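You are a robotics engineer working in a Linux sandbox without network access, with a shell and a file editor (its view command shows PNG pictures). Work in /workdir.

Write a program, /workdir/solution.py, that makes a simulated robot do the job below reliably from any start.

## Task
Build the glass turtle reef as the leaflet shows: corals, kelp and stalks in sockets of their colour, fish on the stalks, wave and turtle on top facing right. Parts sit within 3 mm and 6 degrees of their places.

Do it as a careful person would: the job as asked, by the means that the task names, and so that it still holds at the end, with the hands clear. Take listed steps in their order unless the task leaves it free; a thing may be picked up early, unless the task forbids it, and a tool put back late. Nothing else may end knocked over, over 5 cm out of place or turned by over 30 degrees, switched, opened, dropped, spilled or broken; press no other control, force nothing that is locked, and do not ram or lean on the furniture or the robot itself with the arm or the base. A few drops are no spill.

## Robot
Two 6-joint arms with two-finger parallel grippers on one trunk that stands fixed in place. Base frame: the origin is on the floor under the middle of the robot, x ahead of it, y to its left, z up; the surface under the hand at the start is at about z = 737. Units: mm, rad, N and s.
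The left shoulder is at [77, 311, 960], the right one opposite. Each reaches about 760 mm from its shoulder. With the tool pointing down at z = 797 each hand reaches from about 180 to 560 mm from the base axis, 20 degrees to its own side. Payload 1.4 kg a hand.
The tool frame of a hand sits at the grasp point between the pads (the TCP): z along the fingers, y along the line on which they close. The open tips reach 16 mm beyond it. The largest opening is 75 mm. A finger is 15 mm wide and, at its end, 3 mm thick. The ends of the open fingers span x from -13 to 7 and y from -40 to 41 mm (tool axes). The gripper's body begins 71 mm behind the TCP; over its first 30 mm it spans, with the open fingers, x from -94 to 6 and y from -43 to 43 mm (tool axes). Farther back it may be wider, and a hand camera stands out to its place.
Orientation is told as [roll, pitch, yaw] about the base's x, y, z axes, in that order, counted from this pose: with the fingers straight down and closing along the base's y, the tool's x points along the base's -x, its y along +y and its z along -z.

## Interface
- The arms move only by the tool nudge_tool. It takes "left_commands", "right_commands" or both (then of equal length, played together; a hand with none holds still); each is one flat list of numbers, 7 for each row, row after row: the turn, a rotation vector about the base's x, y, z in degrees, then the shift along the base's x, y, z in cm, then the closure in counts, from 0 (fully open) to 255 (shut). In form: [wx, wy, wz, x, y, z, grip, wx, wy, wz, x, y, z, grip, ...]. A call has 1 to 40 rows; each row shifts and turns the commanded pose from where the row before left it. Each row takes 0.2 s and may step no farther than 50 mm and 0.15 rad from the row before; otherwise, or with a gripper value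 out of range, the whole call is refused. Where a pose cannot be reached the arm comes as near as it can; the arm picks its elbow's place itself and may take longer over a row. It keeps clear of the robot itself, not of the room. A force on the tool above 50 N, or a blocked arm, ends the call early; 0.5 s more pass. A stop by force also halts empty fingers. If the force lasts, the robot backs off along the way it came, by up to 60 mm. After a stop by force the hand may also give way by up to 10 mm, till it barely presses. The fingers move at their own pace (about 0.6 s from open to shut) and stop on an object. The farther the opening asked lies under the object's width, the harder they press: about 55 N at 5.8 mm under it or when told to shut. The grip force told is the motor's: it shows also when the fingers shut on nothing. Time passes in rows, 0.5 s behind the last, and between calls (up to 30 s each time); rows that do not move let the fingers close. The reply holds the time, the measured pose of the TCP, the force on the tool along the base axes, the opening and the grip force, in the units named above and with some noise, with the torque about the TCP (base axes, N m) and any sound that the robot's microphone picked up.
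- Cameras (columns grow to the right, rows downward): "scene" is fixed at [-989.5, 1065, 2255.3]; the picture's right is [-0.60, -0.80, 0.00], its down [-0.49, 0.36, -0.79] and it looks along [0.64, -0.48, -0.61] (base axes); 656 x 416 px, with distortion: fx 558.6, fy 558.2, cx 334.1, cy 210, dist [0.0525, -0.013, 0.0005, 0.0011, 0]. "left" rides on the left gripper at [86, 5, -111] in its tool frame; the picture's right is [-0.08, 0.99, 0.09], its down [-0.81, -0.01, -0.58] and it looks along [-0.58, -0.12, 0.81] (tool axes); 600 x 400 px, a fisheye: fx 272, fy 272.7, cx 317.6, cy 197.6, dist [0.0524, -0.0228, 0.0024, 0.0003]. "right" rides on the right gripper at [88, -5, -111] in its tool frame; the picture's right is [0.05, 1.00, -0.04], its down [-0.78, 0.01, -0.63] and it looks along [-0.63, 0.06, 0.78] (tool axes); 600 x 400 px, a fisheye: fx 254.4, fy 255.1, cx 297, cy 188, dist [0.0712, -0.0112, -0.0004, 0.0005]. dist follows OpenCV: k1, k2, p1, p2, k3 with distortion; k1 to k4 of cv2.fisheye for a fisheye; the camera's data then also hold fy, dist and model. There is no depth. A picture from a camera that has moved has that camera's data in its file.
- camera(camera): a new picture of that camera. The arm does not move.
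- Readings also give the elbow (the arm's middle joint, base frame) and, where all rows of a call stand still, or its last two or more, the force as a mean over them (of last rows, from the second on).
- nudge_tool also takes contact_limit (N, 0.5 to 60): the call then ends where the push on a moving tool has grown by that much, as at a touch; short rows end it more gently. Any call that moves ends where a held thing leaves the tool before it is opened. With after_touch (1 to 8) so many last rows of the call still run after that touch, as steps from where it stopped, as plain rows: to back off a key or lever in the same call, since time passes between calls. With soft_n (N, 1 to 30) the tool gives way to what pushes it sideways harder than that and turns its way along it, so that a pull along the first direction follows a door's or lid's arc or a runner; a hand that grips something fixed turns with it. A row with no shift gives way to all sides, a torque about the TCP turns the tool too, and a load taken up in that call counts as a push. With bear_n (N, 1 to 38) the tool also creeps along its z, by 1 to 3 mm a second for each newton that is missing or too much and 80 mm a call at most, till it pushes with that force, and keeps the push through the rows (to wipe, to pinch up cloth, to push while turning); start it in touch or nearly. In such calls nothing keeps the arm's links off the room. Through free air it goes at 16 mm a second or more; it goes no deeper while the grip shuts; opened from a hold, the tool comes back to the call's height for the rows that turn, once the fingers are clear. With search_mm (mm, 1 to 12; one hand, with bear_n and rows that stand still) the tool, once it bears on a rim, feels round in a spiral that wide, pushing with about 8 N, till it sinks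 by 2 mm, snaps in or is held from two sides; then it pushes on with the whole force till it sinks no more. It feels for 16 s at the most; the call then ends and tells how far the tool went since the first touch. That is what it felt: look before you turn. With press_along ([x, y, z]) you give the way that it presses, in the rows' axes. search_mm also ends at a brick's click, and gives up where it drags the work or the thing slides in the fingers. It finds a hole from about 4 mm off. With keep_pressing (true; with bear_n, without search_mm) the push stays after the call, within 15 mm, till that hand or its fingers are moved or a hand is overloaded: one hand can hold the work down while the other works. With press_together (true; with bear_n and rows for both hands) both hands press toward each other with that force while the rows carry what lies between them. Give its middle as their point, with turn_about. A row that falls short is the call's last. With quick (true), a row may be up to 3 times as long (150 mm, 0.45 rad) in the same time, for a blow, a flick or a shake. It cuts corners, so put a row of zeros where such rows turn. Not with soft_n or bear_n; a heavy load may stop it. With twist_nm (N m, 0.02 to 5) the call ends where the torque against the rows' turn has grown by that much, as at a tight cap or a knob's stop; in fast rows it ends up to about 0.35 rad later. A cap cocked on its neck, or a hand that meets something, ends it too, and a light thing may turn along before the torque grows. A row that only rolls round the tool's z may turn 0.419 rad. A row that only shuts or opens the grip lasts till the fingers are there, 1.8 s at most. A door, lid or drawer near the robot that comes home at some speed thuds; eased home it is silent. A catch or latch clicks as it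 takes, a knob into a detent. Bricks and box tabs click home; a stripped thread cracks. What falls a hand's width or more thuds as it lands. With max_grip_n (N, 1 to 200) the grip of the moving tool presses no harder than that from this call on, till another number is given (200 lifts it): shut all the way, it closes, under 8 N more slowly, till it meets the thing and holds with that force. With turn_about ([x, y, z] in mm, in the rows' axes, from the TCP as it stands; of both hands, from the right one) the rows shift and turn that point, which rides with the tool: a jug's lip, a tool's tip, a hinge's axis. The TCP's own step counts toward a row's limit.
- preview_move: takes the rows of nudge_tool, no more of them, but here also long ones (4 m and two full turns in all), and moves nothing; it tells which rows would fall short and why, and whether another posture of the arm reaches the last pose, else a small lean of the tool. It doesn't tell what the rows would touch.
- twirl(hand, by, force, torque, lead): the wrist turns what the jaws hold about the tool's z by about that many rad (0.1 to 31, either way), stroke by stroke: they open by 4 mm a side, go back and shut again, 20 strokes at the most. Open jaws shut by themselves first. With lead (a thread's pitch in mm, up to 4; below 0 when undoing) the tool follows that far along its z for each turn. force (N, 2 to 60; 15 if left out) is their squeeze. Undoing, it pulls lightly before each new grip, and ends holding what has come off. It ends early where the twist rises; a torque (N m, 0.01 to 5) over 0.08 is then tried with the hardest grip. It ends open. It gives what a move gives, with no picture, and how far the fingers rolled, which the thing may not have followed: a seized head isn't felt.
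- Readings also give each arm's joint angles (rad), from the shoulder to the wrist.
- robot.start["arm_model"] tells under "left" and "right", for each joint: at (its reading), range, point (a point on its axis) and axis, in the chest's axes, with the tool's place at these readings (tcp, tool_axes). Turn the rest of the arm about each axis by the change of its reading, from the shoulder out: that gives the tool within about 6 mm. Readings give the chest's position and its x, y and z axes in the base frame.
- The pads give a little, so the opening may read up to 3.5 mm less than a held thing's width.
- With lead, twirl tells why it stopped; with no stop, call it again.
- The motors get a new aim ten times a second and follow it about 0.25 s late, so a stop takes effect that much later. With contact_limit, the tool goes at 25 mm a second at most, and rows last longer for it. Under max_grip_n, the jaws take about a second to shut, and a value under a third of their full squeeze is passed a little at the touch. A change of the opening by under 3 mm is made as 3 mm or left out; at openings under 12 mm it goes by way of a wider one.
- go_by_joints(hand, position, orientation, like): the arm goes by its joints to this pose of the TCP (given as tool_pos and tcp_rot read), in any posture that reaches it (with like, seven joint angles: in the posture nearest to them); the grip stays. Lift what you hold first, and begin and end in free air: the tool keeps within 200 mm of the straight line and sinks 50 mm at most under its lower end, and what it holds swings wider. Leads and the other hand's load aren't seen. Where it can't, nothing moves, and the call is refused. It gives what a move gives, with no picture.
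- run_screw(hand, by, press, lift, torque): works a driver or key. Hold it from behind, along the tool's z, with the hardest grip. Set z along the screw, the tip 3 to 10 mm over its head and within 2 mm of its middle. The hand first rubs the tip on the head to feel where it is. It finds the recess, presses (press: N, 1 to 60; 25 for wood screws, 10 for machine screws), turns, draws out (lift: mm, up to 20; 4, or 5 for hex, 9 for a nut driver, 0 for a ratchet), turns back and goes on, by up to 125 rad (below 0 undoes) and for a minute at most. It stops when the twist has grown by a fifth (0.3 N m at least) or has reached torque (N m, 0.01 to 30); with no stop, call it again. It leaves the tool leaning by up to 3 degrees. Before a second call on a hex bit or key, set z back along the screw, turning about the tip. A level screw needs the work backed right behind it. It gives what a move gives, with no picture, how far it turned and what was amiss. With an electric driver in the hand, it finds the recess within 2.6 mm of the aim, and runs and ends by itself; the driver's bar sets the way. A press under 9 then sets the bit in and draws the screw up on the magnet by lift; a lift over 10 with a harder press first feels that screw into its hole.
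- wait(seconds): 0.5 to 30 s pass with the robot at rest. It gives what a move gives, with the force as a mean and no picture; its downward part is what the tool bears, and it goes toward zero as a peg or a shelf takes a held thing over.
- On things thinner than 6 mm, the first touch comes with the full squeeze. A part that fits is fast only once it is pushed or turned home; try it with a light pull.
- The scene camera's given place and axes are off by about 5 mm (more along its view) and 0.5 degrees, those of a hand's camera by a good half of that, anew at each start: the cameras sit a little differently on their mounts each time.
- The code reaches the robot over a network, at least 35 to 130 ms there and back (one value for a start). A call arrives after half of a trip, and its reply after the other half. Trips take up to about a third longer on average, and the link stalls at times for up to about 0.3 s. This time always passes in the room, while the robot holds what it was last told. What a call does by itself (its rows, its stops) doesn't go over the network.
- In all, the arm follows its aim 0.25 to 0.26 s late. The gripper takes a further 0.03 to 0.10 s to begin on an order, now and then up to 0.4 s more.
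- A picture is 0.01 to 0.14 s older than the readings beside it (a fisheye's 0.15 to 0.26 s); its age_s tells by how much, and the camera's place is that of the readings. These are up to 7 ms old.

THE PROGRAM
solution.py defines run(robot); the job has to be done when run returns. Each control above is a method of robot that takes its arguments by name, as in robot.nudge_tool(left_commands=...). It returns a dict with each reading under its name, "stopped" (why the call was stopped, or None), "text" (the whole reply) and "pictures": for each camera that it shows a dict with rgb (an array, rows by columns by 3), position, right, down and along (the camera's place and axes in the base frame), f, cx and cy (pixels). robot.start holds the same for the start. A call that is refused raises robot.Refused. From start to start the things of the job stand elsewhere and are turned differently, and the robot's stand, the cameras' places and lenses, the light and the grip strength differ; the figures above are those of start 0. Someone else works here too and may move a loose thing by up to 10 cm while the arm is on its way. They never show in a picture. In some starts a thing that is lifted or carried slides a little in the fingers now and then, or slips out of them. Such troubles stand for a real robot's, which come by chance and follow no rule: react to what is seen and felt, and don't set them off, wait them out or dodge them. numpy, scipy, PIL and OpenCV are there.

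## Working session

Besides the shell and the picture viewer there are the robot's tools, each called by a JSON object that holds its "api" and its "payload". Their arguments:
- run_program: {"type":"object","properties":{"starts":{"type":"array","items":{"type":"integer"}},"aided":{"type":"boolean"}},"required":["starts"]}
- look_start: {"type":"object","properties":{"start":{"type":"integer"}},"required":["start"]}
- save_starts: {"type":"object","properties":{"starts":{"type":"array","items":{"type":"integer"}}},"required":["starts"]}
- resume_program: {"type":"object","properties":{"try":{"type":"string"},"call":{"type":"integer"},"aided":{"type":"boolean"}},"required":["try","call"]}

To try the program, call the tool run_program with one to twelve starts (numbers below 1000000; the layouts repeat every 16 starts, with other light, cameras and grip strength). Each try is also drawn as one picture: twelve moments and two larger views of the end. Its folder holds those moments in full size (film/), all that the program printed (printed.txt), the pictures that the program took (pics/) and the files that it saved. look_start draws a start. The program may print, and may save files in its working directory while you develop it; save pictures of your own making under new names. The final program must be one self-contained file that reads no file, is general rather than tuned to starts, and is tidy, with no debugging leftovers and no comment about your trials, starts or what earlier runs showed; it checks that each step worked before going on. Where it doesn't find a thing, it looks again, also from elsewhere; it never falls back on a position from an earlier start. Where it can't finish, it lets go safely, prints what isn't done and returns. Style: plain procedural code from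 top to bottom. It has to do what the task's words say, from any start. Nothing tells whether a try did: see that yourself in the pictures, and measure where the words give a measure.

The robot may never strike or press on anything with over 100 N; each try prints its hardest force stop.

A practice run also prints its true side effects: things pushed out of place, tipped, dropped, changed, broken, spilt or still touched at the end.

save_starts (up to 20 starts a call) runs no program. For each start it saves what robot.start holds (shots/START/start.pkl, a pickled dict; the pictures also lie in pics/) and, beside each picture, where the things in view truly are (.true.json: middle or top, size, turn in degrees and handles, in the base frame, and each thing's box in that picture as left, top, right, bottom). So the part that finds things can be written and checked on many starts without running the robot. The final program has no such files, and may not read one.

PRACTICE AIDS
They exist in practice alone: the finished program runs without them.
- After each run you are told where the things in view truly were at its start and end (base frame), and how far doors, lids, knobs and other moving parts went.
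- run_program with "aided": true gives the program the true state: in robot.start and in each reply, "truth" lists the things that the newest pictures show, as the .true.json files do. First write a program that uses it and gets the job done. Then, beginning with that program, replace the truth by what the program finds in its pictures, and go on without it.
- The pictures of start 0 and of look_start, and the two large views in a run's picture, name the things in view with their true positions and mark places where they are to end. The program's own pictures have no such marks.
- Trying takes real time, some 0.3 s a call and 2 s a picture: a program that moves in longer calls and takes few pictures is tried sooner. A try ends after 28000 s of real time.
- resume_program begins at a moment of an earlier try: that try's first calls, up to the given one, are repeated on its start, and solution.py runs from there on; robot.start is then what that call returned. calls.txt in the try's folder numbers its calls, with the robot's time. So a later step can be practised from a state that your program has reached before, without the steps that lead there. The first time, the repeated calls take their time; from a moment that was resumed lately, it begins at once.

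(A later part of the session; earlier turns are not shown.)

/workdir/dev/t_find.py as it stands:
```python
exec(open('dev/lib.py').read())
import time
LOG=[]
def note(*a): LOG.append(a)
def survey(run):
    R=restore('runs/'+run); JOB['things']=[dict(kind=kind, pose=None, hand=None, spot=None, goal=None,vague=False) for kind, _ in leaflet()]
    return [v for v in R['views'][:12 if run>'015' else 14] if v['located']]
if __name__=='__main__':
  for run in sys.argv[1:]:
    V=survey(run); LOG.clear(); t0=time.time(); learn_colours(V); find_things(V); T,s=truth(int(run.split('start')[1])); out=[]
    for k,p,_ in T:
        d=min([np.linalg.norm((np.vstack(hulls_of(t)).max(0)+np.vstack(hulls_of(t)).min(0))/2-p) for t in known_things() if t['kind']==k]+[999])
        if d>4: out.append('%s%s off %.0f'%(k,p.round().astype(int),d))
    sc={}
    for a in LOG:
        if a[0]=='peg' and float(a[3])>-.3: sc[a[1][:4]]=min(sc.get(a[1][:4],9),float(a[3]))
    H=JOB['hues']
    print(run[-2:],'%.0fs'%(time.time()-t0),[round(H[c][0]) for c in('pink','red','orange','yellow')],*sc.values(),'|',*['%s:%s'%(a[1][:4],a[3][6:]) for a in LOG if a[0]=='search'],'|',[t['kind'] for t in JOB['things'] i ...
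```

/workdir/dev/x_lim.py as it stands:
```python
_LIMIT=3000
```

```bash
cd /workdir && cat src/i_grip.py src/j_handle.py
```

```text
# ---------------------------------------------------------------- choosing a grip
# A handle is a place where a part can be pinched: its middle, the heading across which the fingers close,
# its width, and what speaks against it. A grip is the tool's pose on a handle, in the part's frame.

HANDLES = dict(
    anemone=[((0, 0, 31), 0, 20.2, 0)], brain=[((0, 0, 27), 0, 22.2, 0)], staghorn=[((0, 0, 30), 0, 18.4, 0)],
    sponge=[((0, 0, 26), 0, 16.4, 0)], kelp=[((0, 0, 33), 0, 15, 0), ((0, 0, 48), 0, 15, 0.5)],
    stalk=[((0, 0, 32), 0, 7.2, 0), ((0, 0, 50), 0, 7.2, 0.3)],
    fish=[((0, 0, 14), 0, 14.5, 0), ((-2.3, 0, 16), 90, 33.5, 2.5), ((0, 0, 2), 0, 14.2, 3), ((0, 0, 1), 90, 14.2, 3)],
    wave=[((3.75, 0, 107), 90, 21.2, 0), ((3.75, 0, 110), 90, 21.2, 0.5), ((3.75, 0, 107), 0, 18.7, 0.2),
          ((3.75, 0, 110), 0, 18.7, 0.7), ((0, 0, 15), 90, 20.6, 1), ((0, 0, 15), 0, 23.6, 1), ((0, 0, 6), 90, 8.4, 1),
          ((0, 0, 6), 0, 14.6, 1), ((-13, 7, 60), 90, 19, 2), ((-13, -7, 60), 90, 19, 2), ((-9, 0, 81), 0, 46, 2.5)],
    turtle=[((-2, 0, 22), 0, 35, 0), ((7, 0, 23), 90, 60, 2.5), ((0, 0, 3), 0, 7.2, 3), ((0, 0, 3), 90, 10.4, 3)])
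PAD = np.array([-1.2, 0.0, 7.5])
SPREAD = 10.0
TIGHTNESS = np.array([np.inf, 6, 3, 1.2, 0.4, 0])
DETOUR = 4.0
AIR_LEVEL, BACK_OFF = 165.0, 45.0


def spun(thing, grips):
    """Each grip at all the turns that make no difference to the part."""
    spins = np.arange(24 if thing["kind"] in PEGS else 1)[:, None] * np.pi / 12
    return pose(turn(EZ * spins)) @ grips[:, None]


@lru_cache(32)
def free_grips(kind, scale):
    """The grips on a kind of part in which the open hand does not touch it: pose, width and cost."""
    rows, peg = [], kind in PEGS
    hulls = [ConvexHull(piece["hull"] * scale) for piece in SHAPES[kind]]
    for middle, heading, width, cost in HANDLES[kind]:
        points = hand_skin(width * scale + SPREAD - 4)
        for flip in (0,) if peg else (0, 180):
            for lean in np.radians(np.arange(-90, 90.1, 7.5) if peg else np.arange(-180, 180, 15)):
                axes = tool_axes(np.radians(heading + flip), lean)
                hold = pose(axes, np.array(middle) * scale - axes @ PAD)
                cloud, gap = apply(hold, points), 2.0
                for hull in hulls:
                    near = cloud[((cloud > hull.min_bound - 2) & (cloud < hull.max_bound + 2)).all(1)]
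                    gap = (near @ hull.equations[:, :3].T + hull.equations[:, 3]).max(1).min(initial=gap)
                if gap > 0:
                    rows.append((hold, width * scale, cost + 0.6 * abs(np.sin(2 * lean)) + 0.5 * (2 - gap)))
    return rows


def grips_of(thing):
    """A part's grips, their widths and their costs. If it is held, the last is the grip that it is held by."""
    rows = free_grips(thing["kind"], round(size(), 2))
    if thing["hand"]:
        rows = rows + [(inverse(thing["seat"]), opening(thing["hand"]), 0)]
    return tuple(np.array(column) for column in zip(*rows))


def rate(thing, place, grips, widths, maps, loose=False):
    """For each hand and grip on the thing at this place, what speaks against it, and the tool's best pose."""
    tools = place @ spun(thing, grips)
    aloft = middle_of(thing, place)[2] > AIR_LEVEL
    costs, poses = np.full((2,) + tools.shape[:2], np.inf), np.array([tools, tools])
    for h, hand in enumerate(HANDS):
        q, room = motor_joints(hand, np.array([tools, shifted(tools, -BACK_OFF * tools[..., :3, 2]),
                                               shifted(tools, EZ * 30)]))
        q, room = q[0], room.min(0)
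        for width in np.unique(widths):
            some = (room > 0.01) & (widths == width)[:, None]
            if not some.any():
                continue
            cloud, rise = arm_skin(hand, q[some], hand_skin(width + SPREAD, CAMERA_SWEEP)), np.zeros(some.sum())
            if loose:
                most = np.clip(apply(tools[some], [PAD])[:, 0, 2] - cloud[..., 2].min(1) - 2, 0, 7)
                rise = np.clip((height_at(maps[0], cloud) + 0.8 - cloud[..., 2]).max(1), 0, most)
                cloud[..., 2] += rise[:, None]
            costs[h][some] = (TIGHTNESS[clearance(maps, cloud, 25 if aloft else 0.7)] + 0.2 * rise
                              + 100 * np.maximum(0.2 - room[some], 0) ** 2 + (not aloft) * 2 * tools[some, 2, 1] ** 2)
            poses[h][some, 2, 3] += rise
        for failed in (tool for who, tool in JOB["failures"] if who == hand):
            costs[h] += 2 * np.exp(-(((tools - failed) / (0.5, 0.5, 0.5, 20)) ** 2).sum((2, 3)))
    return costs.min(2), np.take_along_axis(poses, costs.argmin(2)[..., None, None, None], 2)[:, :, 0]


def sunk(thing, entry):
    return shifted(entry, -EZ * DEPTHS[thing["kind"]] * size())


def stands_for(thing):
    """The free holes and stands of the kit that take this part."""
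    if thing["kind"] in PEGS:
        entries = [(np.r_[hole, RACK_TOP], 0) for hole in RACK_HOLES]
    elif thing["kind"] == "fish":
        entries = [(stand + EZ * DEPTHS["fish"], yaw) for stand in FISH_STANDS for yaw in range(0, 360, 45)]
    else:
        entries = [(WAVE_STAND if thing["kind"] == "wave" else TURTLE_STAND, yaw) for yaw in (-90, 90)]
    heights = obstacles(thing)[-1]
    return [pose(turn(EZ * np.radians(yaw)), place * size()) for place, yaw in entries
            if height_at(heights, place * size()) < place[2] * size() + 1]


def patches_for(thing):
    """Poses in which a held thing, tilted as it is, touches a free patch of the mat."""
    heights, places = obstacles(thing)[-1], []
    for x, y, yaw in JOB["random"].uniform((MAT[0], MAT[2], -1.5), (MAT[1], MAT[3], 1.5), (300, 3)):
        place = pose(turn(EZ * yaw) @ thing["pose"][:3, :3], (x, y, 0))
        corners = np.vstack(hulls_of(thing, place))
        if (abs(height_at(heights, corners)) < 1).all():
            places.append(shifted(place, -EZ * corners[:, 2].min()))
    return places


def air_poses(thing):
    """Poses in the air between the arms, in which a part may go from hand to hand."""
    random = np.random.default_rng(0)
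    middles = apply(board_from_base(), random.uniform((270, -90, 0), (420, 90, 0), (90, 3)))
    middles[:, 2] = AIR_LEVEL + random.uniform(5, 110, 90)
    axes = Rotation.random(90, random).as_matrix()
    return pose(axes, middles - axes @ middle_of(thing, np.eye(4)))


def pair_costs(grips, widths):
    """What speaks against two hands taking each two of the grips at once; inf if they would touch."""
    reaches = (apply(hold, hand_skin(width + SPREAD)) @ BALL.T for hold, width in zip(grips, widths))
    spans = np.array([(reach.min(0), reach.max(0)) for reach in reaches])
    gaps = np.array([(spans[:, 0] - high).max(1) for high in spans[:, 1]])
    crossed = (abs(grips[:, :3, 1] @ grips[:, :3, 1].T) < 0.3) & (np.maximum.outer(widths, widths) > 30)
    gaps = np.maximum(gaps, gaps.T) + 10 * crossed
    return np.where(gaps > 4, 8 / np.maximum(gaps, 4), np.inf)


def next_move(thing, entry):
    """The first move of the cheapest way to get a thing into its place, by way of stands or the other hand if need be.

    Gives its cost, the hand that takes the thing next and the tool's pose for that, or the place to bring it to.
    """
    grips, widths, own = grips_of(thing)
    maps = obstacles(thing)
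    if thing["hand"]:
        reached, tools = np.full((2, len(grips)), np.inf), None
        reached[HANDS.index(thing["hand"]), -1] = 0
    else:
        reached, tools = rate(thing, thing["pose"], grips, widths, maps, loose=True)
    reached = reached + own
    last, last_tools = rate(thing, sunk(thing, entry), grips, widths, maps)
    first = np.empty((2, len(grips)), object)
    for h, g in np.argwhere(np.isfinite(reached)):
        first[h, g] = (dict(place=last_tools[h, g] @ thing["seat"], final=True) if thing["hand"] else
                       dict(hand=HANDS[h], grip=inverse(thing["pose"]) @ tools[h, g], width=widths[g]))
    if (reached + last).min() > reached.min() + last.min() + DETOUR + 1:
        stops = [sunk(thing, stand) for stand in stands_for(thing)]
        stops += [] if thing["kind"] in PEGS else list(air_poses(thing))
        pairs = None if thing["kind"] in PEGS else pair_costs(grips, widths)
        rated = [rate(thing, stop, grips, widths, maps) for stop in stops]
        for _ in range(3):
            before, moves = reached.copy(), first.copy()
            for stop, (costs, poses) in zip(stops, rated):
                aloft = middle_of(thing, stop)[2] > AIR_LEVEL
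                arrivals = before + costs
                for h, g in np.argwhere(np.isfinite(arrivals) & (aloft | (arrivals == arrivals.min()))):
                    onward = arrivals[h, g] + DETOUR + costs + own
                    if aloft:
                        onward[h], onward[1 - h] = np.inf, onward[1 - h] + pairs[g]
                    for k, j in np.argwhere(onward < reached):
                        reached[k, j], first[k, j] = onward[k, j], moves[h, g]
                        if moves[h, g].get("final"):
                            first[k, j] = dict(place=poses[h, g] @ thing["seat"])
                            if aloft:
                                first[k, j].update(hand=HANDS[k], grip=grips[j], width=widths[j])
    total = reached + last
    return total.min(), first.flat[total.argmin()]


# ---------------------------------------------------------------- taking and setting down

HOVER = 12.0
# For each part: how many taps seek its opening, their spacing, and the circles in which it is stirred if it sticks.
SEEKING = dict(dict.fromkeys(PEGS, (5, 1.2, (2.5, 4))), fish=(4, 0.8, ()), wave=(5, 0.7, (2, 4)), turtle=(5, 0.7, (2, 3)))


def go_near(hand, tool, way, may_park=True):
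    goal, room = motor_joints(hand, shifted(tool, way))
    return room > -0.01 and travel(hand, goal, may_park=may_park)


def draw_back(hand):
    """Opens the fingers a little and draws the hand back along them."""
    thing, ARM[hand]["held"] = ARM[hand]["held"], None
    if thing and thing["hand"] == hand:
        thing["hand"] = None
    if ARM[hand]["grip"] == counts(0):
        grip(hand, max(opening(hand) + SPREAD, 17))
    glide(hand, shifted(tool_now(hand), -BACK_OFF * tool_now(hand)[:3, 2]), 7, 3)


def take(hand, thing, hold, width):
    """Takes a thing from where it rests, or from the other hand. True if this hand then holds it."""
    giver, tool = thing["hand"], thing["pose"] @ hold
    way = -BACK_OFF * tool[:3, 2]
    ARM[hand]["grip"] = counts(width + SPREAD)
    if not go_near(hand, tool, way, not giver) or thing["pose"] is None or not confirm(thing, [look(hand)]):
        return False
    change, tool = difference(thing["pose"] @ hold, tool), thing["pose"] @ hold
    if np.linalg.norm(change[3:]) > 8 or np.linalg.norm(change[:3]) > 0.25:
        return False
    if np.linalg.norm(change[3:]) > 2 or np.linalg.norm(change[:3]) > 0.08:
        glide(hand, shifted(tool, way), rest=0)
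    spot = apply(tool, PAD)
    if not (glide(hand, tool, 6, contact_limit=20) and settle(hand, tool, spot, 1.0) < 3):
        draw_back(hand)
        thing["vague"] = True
        return False
    grip(hand, 0, max_grip_n=15)
    note("TAKE", thing["kind"], hand, "gap %.1f of %.1f" % (opening(hand), width), "lean %.0f" % np.degrees(np.arccos(-tool[2, 2])))  # DEV
    if abs(opening(hand) - width) > (7 if thing["kind"] == "wave" else 3.5):
        grip(hand, max(opening(hand), width) + SPREAD)
        draw_back(hand)
        thing["vague"] = True
        return False
    grip(hand, 0, max_grip_n=40)
    seat = inverse(tool_now(hand)) @ thing["pose"]
    seat[1, 3] -= apply(inverse(tool_now(hand)), spot)[1]
    if giver:
        draw_back(giver)
    thing.update(hand=hand, seat=seat, width=opening(hand), goal=None)
    ARM[hand]["held"] = thing
    return True


def lift(hand, thing):
    start = ARM[hand]["command"]
    free = shifted(start, EZ * (DEPTHS[thing["kind"]] + 5))
    play(hand, line(start, free, 4) + line(free, shifted(start, EZ * 32), 10))
    return thing["hand"] == hand


def measure_held(hand, thing, spot):
    """Finds how the thing sits in the fingers, with both hands' cameras. Gives the pictures if that worked."""
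    views = [look(hand)]
    views += look_at(other_hand(hand), spot, 170 if thing["kind"] == "wave" else 120, views, thing, 0.5)
    if thing["hand"] != hand:
        return []
    axes = block_diag(*[tool_now(hand)[:3, :3]] * 2)
    pivot = np.eye(6)
    pivot[3:, :3] = np.cross(np.eye(3), thing["pose"][:3, 3] - apply(tool_now(hand), PAD)).T
    doubt = pivot @ axes @ np.diag([0.04, 0.08, 0.05, 2, 0.6, 2]) ** 2 @ axes.T @ pivot.T
    place, share = refind(thing, views, doubt)
    note("HELD", thing["kind"], len(views), "share %.2f" % share, difference(place, thing["pose"]) * [57, 57, 57, 1, 1, 1])  # DEV
    if share < LEAST_SHARE:
        return []
    thing.update(pose=place, seat=inverse(tool_now(hand)) @ place)
    return views


def steer(hand, thing, spot):
    """Brings a held thing's foot down to a spot in short steps, each of which makes up for the joints' friction."""
    for k in range(9):
        if thing["hand"] != hand:
            return
        miss = spot - thing["pose"][:3, 3]
        if -0.7 < miss[2] < 1.2 and np.linalg.norm(miss[:2]) < 0.45 + 0.05 * k:
            return
        step = np.r_[np.clip(0.7 * miss[:2], -2, 2), max(miss[2], -1.5) * (not 0 < miss[2] < 1.2)]
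        play(hand, [shifted(ARM[hand]["command"], step @ board_from_base(hand)[:3, :3])], 0)


def lower(hand, thing, floor, stirs):
    """Lowers a held thing step by step, stirring it where it sticks, till it is borne or below this height."""
    arm, stirs = ARM[hand], list(stirs)
    sag = arm["command"][2, 3] - read_pose(hand)[2, 3]
    while thing["hand"] == hand and thing["pose"][2, 3] > floor - 4:
        height = thing["pose"][2, 3]
        aim = shifted(arm["command"], EZ * (read_pose(hand)[2, 3] + sag - 3.5 - arm["command"][2, 3]))
        if not play(hand, line(arm["command"], aim, 1.8), 1) or thing["hand"] != hand:
            break
        while thing["hand"] == hand and floor + 1.5 < thing["pose"][2, 3] > height - 1.5 and stirs:
            radius = stirs.pop(0)
            play(hand, [shifted(aim, radius * turn(EZ * k * np.pi / 3)[0]) for k in range(7)] + [aim])
        if thing["hand"] == hand and thing["pose"][2, 3] > height - 1.5:
            break


def feel_in(hand, thing, entry):
    """Taps the thing's foot round the opening till it goes in, and pushes it on. True if it went in."""
    (taps, pitch, stirs), arm = SEEKING[thing["kind"]], ARM[hand]
    floor = sunk(thing, entry)[2, 3]
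    glide(hand, shifted(entry, 6.5 * EZ) @ inverse(thing["seat"]), 3)
    for k in range(taps):
        steer(hand, thing, entry[:3, 3] + pitch * np.sqrt(k) * turn(EZ * 2.4 * k)[0] + 1.5 * EZ)
        at = thing["hand"] and thing["pose"][:3, 3] - entry[:3, 3]  # DEV
        above = arm["command"]
        lower(hand, thing, floor, stirs)
        if thing["hand"] != hand:
            return False
        note("TAP", thing["kind"], k, at, thing["pose"][:3, 3] - entry[:3, 3], JOB["reading"][hand + "_wrist_force"])  # DEV
        if floor - 4 < thing["pose"][2, 3] < entry[2, 3] - 6:
            return True
        play(hand, line(arm["command"], shifted(above, 8 * EZ), 4) + [shifted(above, 5 * EZ), shifted(above, 3 * EZ)])
    play(hand, [shifted(arm["command"], HOVER * EZ)])
    return False


def put(hand, thing, place):
    """Sets a held thing into a socket, on a stalk or on a stand. True if it is seen to sit there."""
    entry = shifted(place, EZ * DEPTHS[thing["kind"]] * size())
    before = thing["seat"]
    if not go_near(hand, entry @ inverse(before), EZ * HOVER) or thing["hand"] != hand:
        return False
    views = measure_held(hand, thing, entry[:3, 3] + EZ * (HOVER + 25 * (thing["kind"] == "wave")))
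    change = difference(inverse(thing["seat"]), inverse(before))
    if not views or np.linalg.norm(change[3:]) > 5 or np.linalg.norm(change[:3]) > 0.15:
        return False
    bearer = bearer_at(entry, thing)
    if bearer and not confirm(bearer, views):
        return False
    if not feel_in(hand, thing, entry_on(bearer, entry) if bearer else entry):
        return False
    if bearer and thing["kind"] == "fish":
        return stand_upright(hand, thing, place, [view["hand"] for view in views])
    play(hand, [read_pose(hand)])
    short = thing["pose"][2, 3] - place[2, 3]
    thing["pose"] = shifted(place, EZ * short * (short > 2.5))
    draw_back(hand)
    return confirm(thing, [look(view["hand"]) for view in views])


def stand_upright(hand, thing, place, watchers):
    """Lets go of a fish on its stalk. True if it is seen there afterwards.

    A fish is tail-heavy and tips its loose stalk. Rocking it forward first slides the stalk's foot back against
    the socket's wall, which then props it.
    """
    pivot = pose(None, np.r_[place[:2, 3], BASE_TOP - DEPTHS["stalk"] / 2])
    for angle in (0.12, 0.003):
        aim = pivot @ pose(turn(place[:3, 1] * angle)) @ inverse(pivot) @ place
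        glide(hand, shifted(aim @ inverse(thing["seat"]), 1.5 * EZ), 1.5)
        settle(hand, aim @ inverse(thing["seat"]), aim[:3, 3], 0.8)
    views = [look(watcher) for watcher in watchers]
    if thing["hand"] == hand and confirm(thing, views):
        settle(hand, aim @ inverse(thing["seat"]), aim[:3, 3], 0.6)
    note("UPRIGHT", thing["pose"] is not None and difference(thing["pose"], place) * [57, 57, 57, 1, 1, 1])  # DEV
    draw_back(hand)
    return thing["pose"] is not None and confirm(thing, [look(watcher) for watcher in watchers])


def entry_on(bearer, entry):
    """Where a fish goes on this stalk, or the turtle into this wave."""
    if bearer["kind"] == "wave":
        return bearer["pose"] @ pose(None, SADDLE * size())
    return pose(entry[:3, :3], apply(bearer["pose"], EZ * STALK_LENGTH * size()))


def bearer_at(entry, thing):
    """The stalk or the wave on which a thing is to sit, if any."""
    kind = dict(fish="stalk", turtle="wave").get(thing["kind"])
    return next((other for other in known_things() if other["kind"] == kind
                 and np.linalg.norm(other["pose"][:2, 3] - entry[:2, 3]) < 10), None)


def pass_over(thing, move):
    """Holds a thing out to the other hand, which takes it."""
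    giver = thing["hand"]
    if go_near(giver, move["place"] @ inverse(thing["seat"]), 0 * EZ) and thing["hand"] == giver:
        return measure_held(giver, thing, middle_of(thing)) and take(move["hand"], thing, move["grip"], move["width"])
    return False


def set_down(hand):
    """Lays what a hand holds on the mat, to be found and taken afresh."""
    for _ in range(3):
        thing = ARM[hand]["held"]
        if not thing:
            break
        maps, h = obstacles(thing), HANDS.index(hand)
        rated = [rate(thing, place, inverse(thing["seat"])[None], np.array([opening(hand)]), maps, loose=True)
                 for place in patches_for(thing)]
        rated = [(costs[h, 0], tools[h, 0]) for costs, tools in rated if np.isfinite(costs[h, 0])]
        tool = min(rated, key=lambda option: option[0], default=(0, None))[1]
        if tool is not None and go_near(hand, tool, 20 * EZ) and thing["hand"] == hand:
            glide(hand, tool, 4, contact_limit=12)
            draw_back(hand)
            lose(thing)
```

```bash
cd /workdir && cat src/z_run.py dev/harness.py dev/build.py dev/lib.py dev/t_l4.py dev/st dev/ev
```

```text
# ---------------------------------------------------------------- the job

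STEPS = leaflet()
TOLERANCE = np.array([3.0, np.radians(6)])


def entry_of(step):
    """Where the foot of this step's part enters."""
    return pose(STEPS[step][1][:3, :3], STEPS[step][1][:3, 3] * size())


def misfit(thing, entry):
    """How far a thing is from sitting in this entry, in tolerances."""
    if thing["pose"] is None or thing["hand"]:
        return np.inf
    miss = difference(thing["pose"], sunk(thing, entry))
    angle = np.arccos(min(thing["pose"][2, 2], 1)) if thing["kind"] in PEGS else np.linalg.norm(miss[:3])
    return max((np.linalg.norm(miss[3:]), angle) / TOLERANCE)


def make_move(thing, entry, move):
    """Makes the next move of a plan, and notes the tool's pose if it fails, so that the next plan tries another."""
    hand = move.get("hand", thing["hand"])
    tool = move.get("place", thing["pose"]) @ (move["grip"] if "grip" in move else inverse(thing["seat"]))
    if "place" in move:
        done = pass_over(thing, move) if "grip" in move else put(hand, thing, move["place"])
    elif thing["kind"] == "fish" and misfit(thing, entry) < 2.5 and thing["pose"][2, 3] < sunk(thing, entry)[2, 3] + 2.5:
        done = take(hand, thing, move["grip"], move["width"])
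        if done:
            views = measure_held(hand, thing, middle_of(thing))
            done = stand_upright(hand, thing, sunk(thing, entry), [view["hand"] for view in views] or [hand])
    else:
        done = take(hand, thing, move["grip"], move["width"]) and lift(hand, thing)
    if not done:
        note("FAILED", thing["kind"], hand)  # DEV
        JOB["failures"].append((hand, tool))


def bring(things, entry, may_clear=True):
    """Works till one of these like things is seen to sit in the entry. Gives that thing, or None."""
    for attempt in range(30):
        if not find_lost():
            break
        best = min(things, key=lambda thing: misfit(thing, entry))
        if misfit(best, entry) < min(0.72 + 0.025 * attempt, 1):
            return best
        choice = [thing for thing in things if thing["hand"] or misfit(thing, entry) < 5] or things
        cost, move, thing = min((next_move(thing, entry) + (thing,) for thing in choice), key=lambda plan: plan[0])
        note("PLAN", JOB.get("step"), thing["kind"], "%.1f" % cost, thing["pose"][:3, 3], move and [move.get("hand"), move.get("width"), move.get("final"), move["place"][:3, 3] if "place" in move else ""])  # DEV
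        checkpoint()  # DEV
        if thing["vague"] and not thing["hand"]:
            inspect(thing)
        elif np.isfinite(cost):
            make_move(thing, entry, move)
        elif thing["hand"]:
            set_down(thing["hand"])
        elif not (may_clear and clear_round(thing, entry)):
            inspect(choice[attempt % len(choice)])
    return None


def clear_round(thing, entry):
    """Brings a loose part that keeps the hands from this thing to a stand. True if that worked."""
    loose = [other for other in known_things(thing) if other["goal"] is None]
    for other in sorted(loose, key=lambda other: np.linalg.norm(middle_of(other) - middle_of(thing)))[:3]:
        where = other["pose"]
        for stand in sorted(stands_for(other), key=lambda stand: -np.linalg.norm(stand[:3, 3] - middle_of(thing)))[:2]:
            other["pose"] = sunk(other, stand)
            helps = np.isfinite(next_move(thing, entry)[0])
            other["pose"] = where
            if helps and np.isfinite(next_move(other, stand)[0]):
                return bring([other], stand, False) is not None
    return False


def build_in(step):
    """Does one step of the leaflet, unless it is done. True if its part then sits in its place."""
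    if any(thing["goal"] == step for thing in JOB["things"]):
        return True
    JOB["step"] = step  # DEV
    spare = [thing for thing in JOB["things"] if thing["kind"] == STEPS[step][0] and thing["goal"] is None]
    thing = bring(spare, entry_of(step))
    if thing:
        thing["goal"] = step
    note("STEP", step, thing is not None)  # DEV
    return thing is not None


def check_reef():
    """Looks at the reef from all round; a part that no longer sits in its place counts as not built in."""
    views = []
    for hand, side in zip(HANDS, (1, -1)):
        park(other_hand(hand))
        for spot in ((0, 80 * side, 50), (60, 0, 60), (-20, 20 * side, 70)):
            views += look_at(hand, spot, 200, views[-1:], slope=0.7)
    for thing in known_things():
        step = thing["goal"]
        if views and confirm(thing, views) and misfit(thing, entry_of(step)) > 0.9:
            inspect(thing)
            thing["goal"] = step if misfit(thing, entry_of(step)) < (1.5 if thing["kind"] == "stalk" else 1) else None


def run(robot):
    begin(robot)
    try:
        views = find_board()
        if not views:
            print("Not done: the kit's board was not found.")
            return
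        views = look_round(views)
        learn_colours(views)
        find_things(views)
        for _ in range(3):
            if all(build_in(step) for step in range(len(STEPS))):
                check_reef()
            if all(thing["goal"] is not None for thing in JOB["things"]):
                break
        for hand in HANDS:
            set_down(hand)
            park(hand)
    except robot.Refused as refusal:
        print("The robot refused a move:", refusal)
    done = [thing["goal"] for thing in JOB["things"]]
    missing = [kind for step, (kind, _) in enumerate(STEPS) if step not in done]
    print("Not done, or not seen in place: " + ", ".join(missing) if missing else "The reef is built.")
    note("END", missing)  # DEV


# ---- development harness (never in the final file)
import pickle as _pickle, time as _time, traceback as _tb, os as _os
np.set_printoptions(precision=2, suppress=True, linewidth=250, legacy="1.25")
_REC = dict(calls=[], views=[], t0=_time.time(), base=0)
def note(*a):
    print("[%d]" % (len(_REC["calls"]) + _REC["base"]), *a, file=_REC.get("out"))
def keep_view(v):
    _REC["views"].append(dict({k: x for k, x in v.items() if not (isinstance(x, np.ndarray) and x.size > 1000) and k != "masks"}, n=len(_REC["calls"]), call=len(_REC["calls"]) + _REC["base"], seat=camera_seat(v["hand"]), board=board_from_base(), things=[dict(t) for t in JOB["things"]]))
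def checkpoint():
    if "out" not in _REC: return
    _os.makedirs("ck", exist_ok=True)
    _pickle.dump(({k: v for k, v in JOB.items() if k not in ("robot", "reading")}, {h: {k: v for k, v in a.items() if k not in ("lens", "rays")} for h, a in ARM.items()}, {k: v for k, v in JOB["reading"].items() if k != "pictures"}), open("ck/%d.pkl" % (len(_REC["calls"]) + _REC["base"]), "wb"))
def resume(robot, run, call):
    class S: start = _pickle.load(open("/workdir/runs/%s/rec.pkl" % run, "rb"))["start"]
    begin(S); job, arm, reading = _pickle.load(open("/workdir/runs/%s/ck/%d.pkl" % (run, call), "rb"))
    JOB.update(job, robot=robot, reading=reading); _REC.update(base=call, start=S.start, parent=_pickle.load(open("/workdir/runs/%s/rec.pkl" % run, "rb")).get("parent") or run)
    for h in HANDS: ARM[h].update(arm[h])
def extra_text(r):
    skip = ("left_", "right_", "chest", "time_s", "stopped", "text", "truth", "pictures", "left joints allow", "right joints allow", "stops so far")
    return {k: v for k, v in r.items() if not k.startswith(skip)} or ""
class _Rec:
    def __init__(s, robot): s.r = robot; s.start = robot.start; s.Refused = robot.Refused
    def __getattr__(s, name):
        def call(**kw):
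            if _time.time() - _REC["t0"] > globals().get("_LIMIT", 1e9): raise TimeoutError()
            t = _time.time()
            try: r = getattr(s.r, name)(**kw)
            except s.Refused as e:
                _REC["calls"].append((name, kw, str(e))); note("REFUSED", e); raise
            c = dict(r, real=_time.time() - t); c["pictures"] = {k: {a: b for a, b in p.items() if a != "rgb"} for k, p in r["pictures"].items()}
            _REC["calls"].append((name, kw, c))
            return r
        return call
_run = run
def run(robot):
    _REC["out"] = open("notes.txt", "w", buffering=1)
    try: _run(_Rec(robot))
    except TimeoutError: note("CUT by my own time limit")
    except Exception:
        note(_tb.format_exc()); raise
    finally:
        note("real %.0f s cpu %.0f s" % (_time.time() - _REC["t0"], _time.process_time()))
        _pickle.dump(dict(start=_REC.get("start", robot.start), parent=_REC.get("parent"), calls=_REC["calls"], views=_REC["views"], fit=JOB.get("fit"), things=JOB.get("things")), open("rec.pkl", "wb"))
import sys,glob,os
os.chdir('/workdir')
def source(final=False,extra=()):
    s=''.join(open(f).read() for f in sorted(glob.glob('src/*.py')))
    if final: return ''.join(l for l in s.splitlines(True) if not l.rstrip().endswith('# DEV'))
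    return s+''.join('\n\n'+open(f).read() for f in extra)+open('dev/harness.py').read()
if __name__=='__main__':
    final=sys.argv[1:2]==['final']
    s=source(final,[] if final else sys.argv[1:]); compile(s,'solution.py','exec'); open('solution.py','w').write(s); print(len(s.splitlines()),'lines')
import sys,glob,pickle,cv2,json,os,numpy as np
sys.path.insert(0,'/workdir/dev'); os.chdir('/workdir')
from mont import mont
import build
exec(build.source(False,[]).replace('_run = run','_run = globals().get("run")'),globals())
note=lambda *a:0
def load(run):
    """views of a run with their rgb"""
    if not os.path.isdir(str(run)): run=sorted(glob.glob(f'runs/*_start{run}/rec.pkl'))[-1][:-8]
    R=pickle.load(open(run+'/rec.pkl','rb'))
    f=[x for x in sorted(glob.glob(run+'/pics/*.png'),key=lambda s:int(os.path.basename(s).split('_')[0])) if '/000_' not in x]
    cams=[i for i,c in enumerate(R['calls']) if c[0]=='camera']
    for v in R['views']:
        v['file']=f[cams.index(v['n']-1)]
    return R
def label(im,t):
    im=np.ascontiguousarray(im); cv2.putText(im,str(t),(3,12),0,0.45,(255,255,0),1); return im
def plane(v,origin,ex,ey,half,res):
    """picture of the plane origin+ex*u+ey*w (u right, w up), true mm"""
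    hx,hy=(half,half) if np.isscalar(half) else half
    u,w=np.meshgrid(np.arange(-hx,hx,1/res),np.arange(hy,-hy,-1/res))
    P=np.asarray(origin,float)+u[...,None]*np.asarray(ex,float)+w[...,None]*np.asarray(ey,float)
    px=project(v,apply(inverse(v['camera']),P)).astype(np.float32)
    return cv2.remap(v.get('show',v['rgb']),px,None,cv2.INTER_CUBIC)
def top(v,origin,half,res): return plane(v,origin,(0,-1,0),(1,0,0),half,res)
def facing(v,p):
    d=unit(np.asarray(p,float)-v['camera'][:3,3]); ex=unit(np.cross(d,EZ)); return ex,np.cross(ex,d)
def crop(v,p,half,res): return plane(v,p,*facing(v,p),half,res)
def grid(im,res,step=10):
    im=im.copy(); h,w=im.shape[:2]
    for k in range(-40,41):
        for j in range(-40,41):
            cv2.circle(im,(int(w/2+k*step*res),int(h/2+j*step*res)),2 if k==j==0 else 1,(255,0,0) if k*j==0 else (255,255,0),-1)
    return im
def sight(v):
    rows, columns = np.indices(v["rgb"].shape[:2])
    hidden = (np.hypot(columns - v["cx"], rows - v["cy"]) > 1.1 * v["f"]).astype(np.uint8)
    hulls = hand_hulls(v['gap']) + [box_corners((-80, -36, -150), (-8, 36, -80))]
    return 1 - cv2.dilate(paint(hidden, v, [apply(inverse(v['seat']), hull) for hull in hulls]), np.ones((3, 3)))
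NAME={'brain coral':'brain','anemone':'anemone','tube sponge':'sponge','fish stalk':'stalk','staghorn coral':'staghorn','kelp frond':'kelp','little fish':'fish'}
def truth(start):
    """true things of a layout in board mm: (kind, middle, size, yaw)"""
    k=start%16; k=21 if k==5 else k
    x,y,a,s=json.load(open('dev/boards.json'))[str(k)]
    T={}
    for f in glob.glob(f'shots/{k}/pics/*.true.json'):
        d=json.load(open(f)); d=d['things'] if isinstance(d,dict) else d
        for t in d:
            if t['name'] in NAME: T[tuple(t['centre'])]=t
    z0=np.median([t['centre'][2] for t in T.values() if t['name']=='tube sponge'])-27.7*s
    return [(NAME[t['name']],turn(-EZ*a)@(np.array(t['centre'])-(x,y,z0)),t) for t in T.values()],s
class FakeRobot:
    def __init__(s,start): s.start=start
def ready(v):
    if 'rgb' in v: return v
    v['rgb']=cv2.imread(v['file'])[...,::-1].copy()
    v['image']=v['rgb'].astype(np.float32); v['sight']=sight(v)*past_platform(v)
    v.setdefault('other',dict(tool=pose(None,(0,0,3000)),gap=0)); balance(v)
    v['show']=np.clip(v['image'],0,255).astype(np.uint8); return v
def restore(run,keep=False):
    """state as at the end of a run; the survey's views are ready and rescaled to the final size"""
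    R=load(run); V=R['views']
    if R.get('parent'): V=load('runs/'+R['parent'])['views']
    begin(FakeRobot(R['start'])); JOB['fit']=R['fit']; JOB['things']=[]
    for v in V[:14]:
        v['camera'][:3,3]*=size()/v['size']; ready(v)
    if keep: learn_colours([v for v in V[:12] if v['located']]); JOB['things']=R['things']
    return R
def overlay(v,things,p,half,res,colour=(255,255,255)):
    im=crop(v,p,half,res); ex,ey=facing(v,p); c=v['camera'][:3,3]; d=unit(np.asarray(p)-c); h,w=im.shape[:2]
    for t in things:
        if t['pose'] is None: continue
        old=[q['weight'] for q in SHAPES[t['kind']]]
        for q in SHAPES[t['kind']]: q['weight']=1
        P=apply(t['pose'],outline(v,t,t['pose'])[:,:3])-c
        for q,o in zip(SHAPES[t['kind']],old): q['weight']=o
        P=P*(((p-c)@d)/(P@d))[:,None]+c-p
        for q in P: cv2.circle(im,(int((w/2+q@ex*res)*4),int((h/2-q@ey*res)*4)),3,colour,-1,shift=2)
    return im
def best_views(V,p,n,r=15):
    sc=[sample(v['sight'].astype(np.float32),project(v,apply(inverse(v['camera']),np.array(p)+box_corners((-r,-r,-r),(r,r,r))))).mean()**3/np.linalg.norm(v['camera'][:3,3]-p) for v in V]
    return np.argsort(sc)[::-1][:n]
COUNT=dict(anemone=2,brain=2,staghorn=3,sponge=3,stalk=3,kelp=2,fish=3,wave=1,turtle=1)
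PAINT=dict(red=(255,0,0),orange=(255,140,0),yellow=(255,255,0),green=(0,200,0),teal=(0,220,220),purple=(150,50,255),pink=(255,130,200),glass=(60,100,255))
def classes(v):
    im=cv2.GaussianBlur(v['image'],(0,0),.7)
    return dict(v,show=np.clip(sum(likeness(im,c)[...,None]*np.array(p) for c,p in PAINT.items()),0,255).astype(np.uint8))
def at(run,call):
    """state at a checkpoint"""
    resume(FakeRobot(None),run,call)
exec(open('dev/t_find.py').read().split("if __name__")[0])
V=survey('010_start20'); learn_colours(V); find_things(V); print(JOB['fit'][:5])
ims=[]
for t in JOB['things']:
    if t['kind']=='fish':
        g,w,o=grips_of(t); c=rate(t,t['pose'],g,w,obstacles(t),True)[0]
        print(t['pose'][:3,3],t['pose'][:3,2],t['pose'][:3,0],np.isfinite(c).sum(1),[round(next_move(t,entry_of(s))[0],1) for s in (15,16,17)])
        ims+=[overlay(V[i],[t],middle_of(t),60,2) for i in best_views(V,middle_of(t),1)]
for s in (15,16,17): c=rate(t:=JOB['things'][15],sunk(t,entry_of(s)),g,w,obstacles(t))[0]; print(s,np.isfinite(c).sum(1),c.min(1))
mont(ims,4,'tmp/m.png')
#!/usr/bin/env python3
# one word per step: step@firstcall:events  (T take, t bad take, H held, h bad held, number taps, c failed confirm, S search, D dropped, X stopped, I inf plan, r no route)
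import sys,re
for d in sys.argv[1:]:
    out=[]; cur=''; c0=0; taps=0; kind=''
    for l in open(d+'/notes.txt'):
        m=re.match(r'\[(\d+)\] +(\w+) ?(.*)',l)
        if not m: 
            if 'Error' in l: out.append(l.strip()[:100])
            continue
        c,e,r=m.groups(); ch=''
        if e=='TAP': taps+=1; continue
        if e=='TAKE':
            g,w=map(float,re.search(r'gap (\S+) of (\S+)',r).groups()); ch='T' if abs(g-w)<3.5 else 't'
        elif e=='HELD': ch='H' if float(re.search(r'share (\S+)',r)[1])>=.25 else 'h'
        elif e=='CONFIRM': ch='' if float(re.search(r'share (\S+)',r)[1])>.25 else 'c'
        elif e=='search': ch='S' if float(re.search(r'share (\S+)',r)[1])>.25 else 's'
        elif e=='DROPPED': ch='D'
        elif e=='PLAN': kind=r.split()[1][:4]; ch='I' if ' inf ' in r else ''
        elif e=='route' and ' inf ' in r: ch='r'
        elif e=='move' and re.search('[a-z]{4} [a-z]{2}',r.split('gap')[1]): ch='X'
        elif e=='real' or e=='CUT': out.append(cur+' '+e+' '+r)
        if (ch or e=='STEP') and taps: cur+=str(taps); taps=0
        cur+=ch
        if e=='STEP':
            cur=re.sub(r'(.{1,3}?)\1{3,}',lambda m:'(%s)x%d'%(m[1],len(m[0])//len(m[1])),cur)
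            out.append('.' if cur=='TH1' and 'True' in r else '%s%s@%s:%s%s'%(r.split()[0],kind,c0,cur,'' if 'True' in r else '=FAIL')); cur=''; c0=c
    print(d.split('/')[-1],' '.join(out))
#!/bin/bash
# events of runs
for d in "$@"; do echo "== $d"; grep -E "^\[[0-9]+\] ([A-Z]{3}|search|real)|stopped|Error|^  File" $d/notes.txt | sed -E 's/ +/ /g; s/\[ /[/g; s/ \]/]/g; s/array//g' | cut -c1-${W:-150}; done
```

```bash
cd /workdir && echo "_LIMIT=5000" > dev/x_lim.py && python3 dev/build.py dev/x_lim.py && df -h . | tail -1 && free -m && du -sh runs
```

```text
2002 lines
/dev/vda        252G  2.8G   79G   4% /
               total        used        free      shared  buff/cache   available
Mem:            3983         270        3784          13         106        3713
Swap:              0           0           0
1.2G	runs
```

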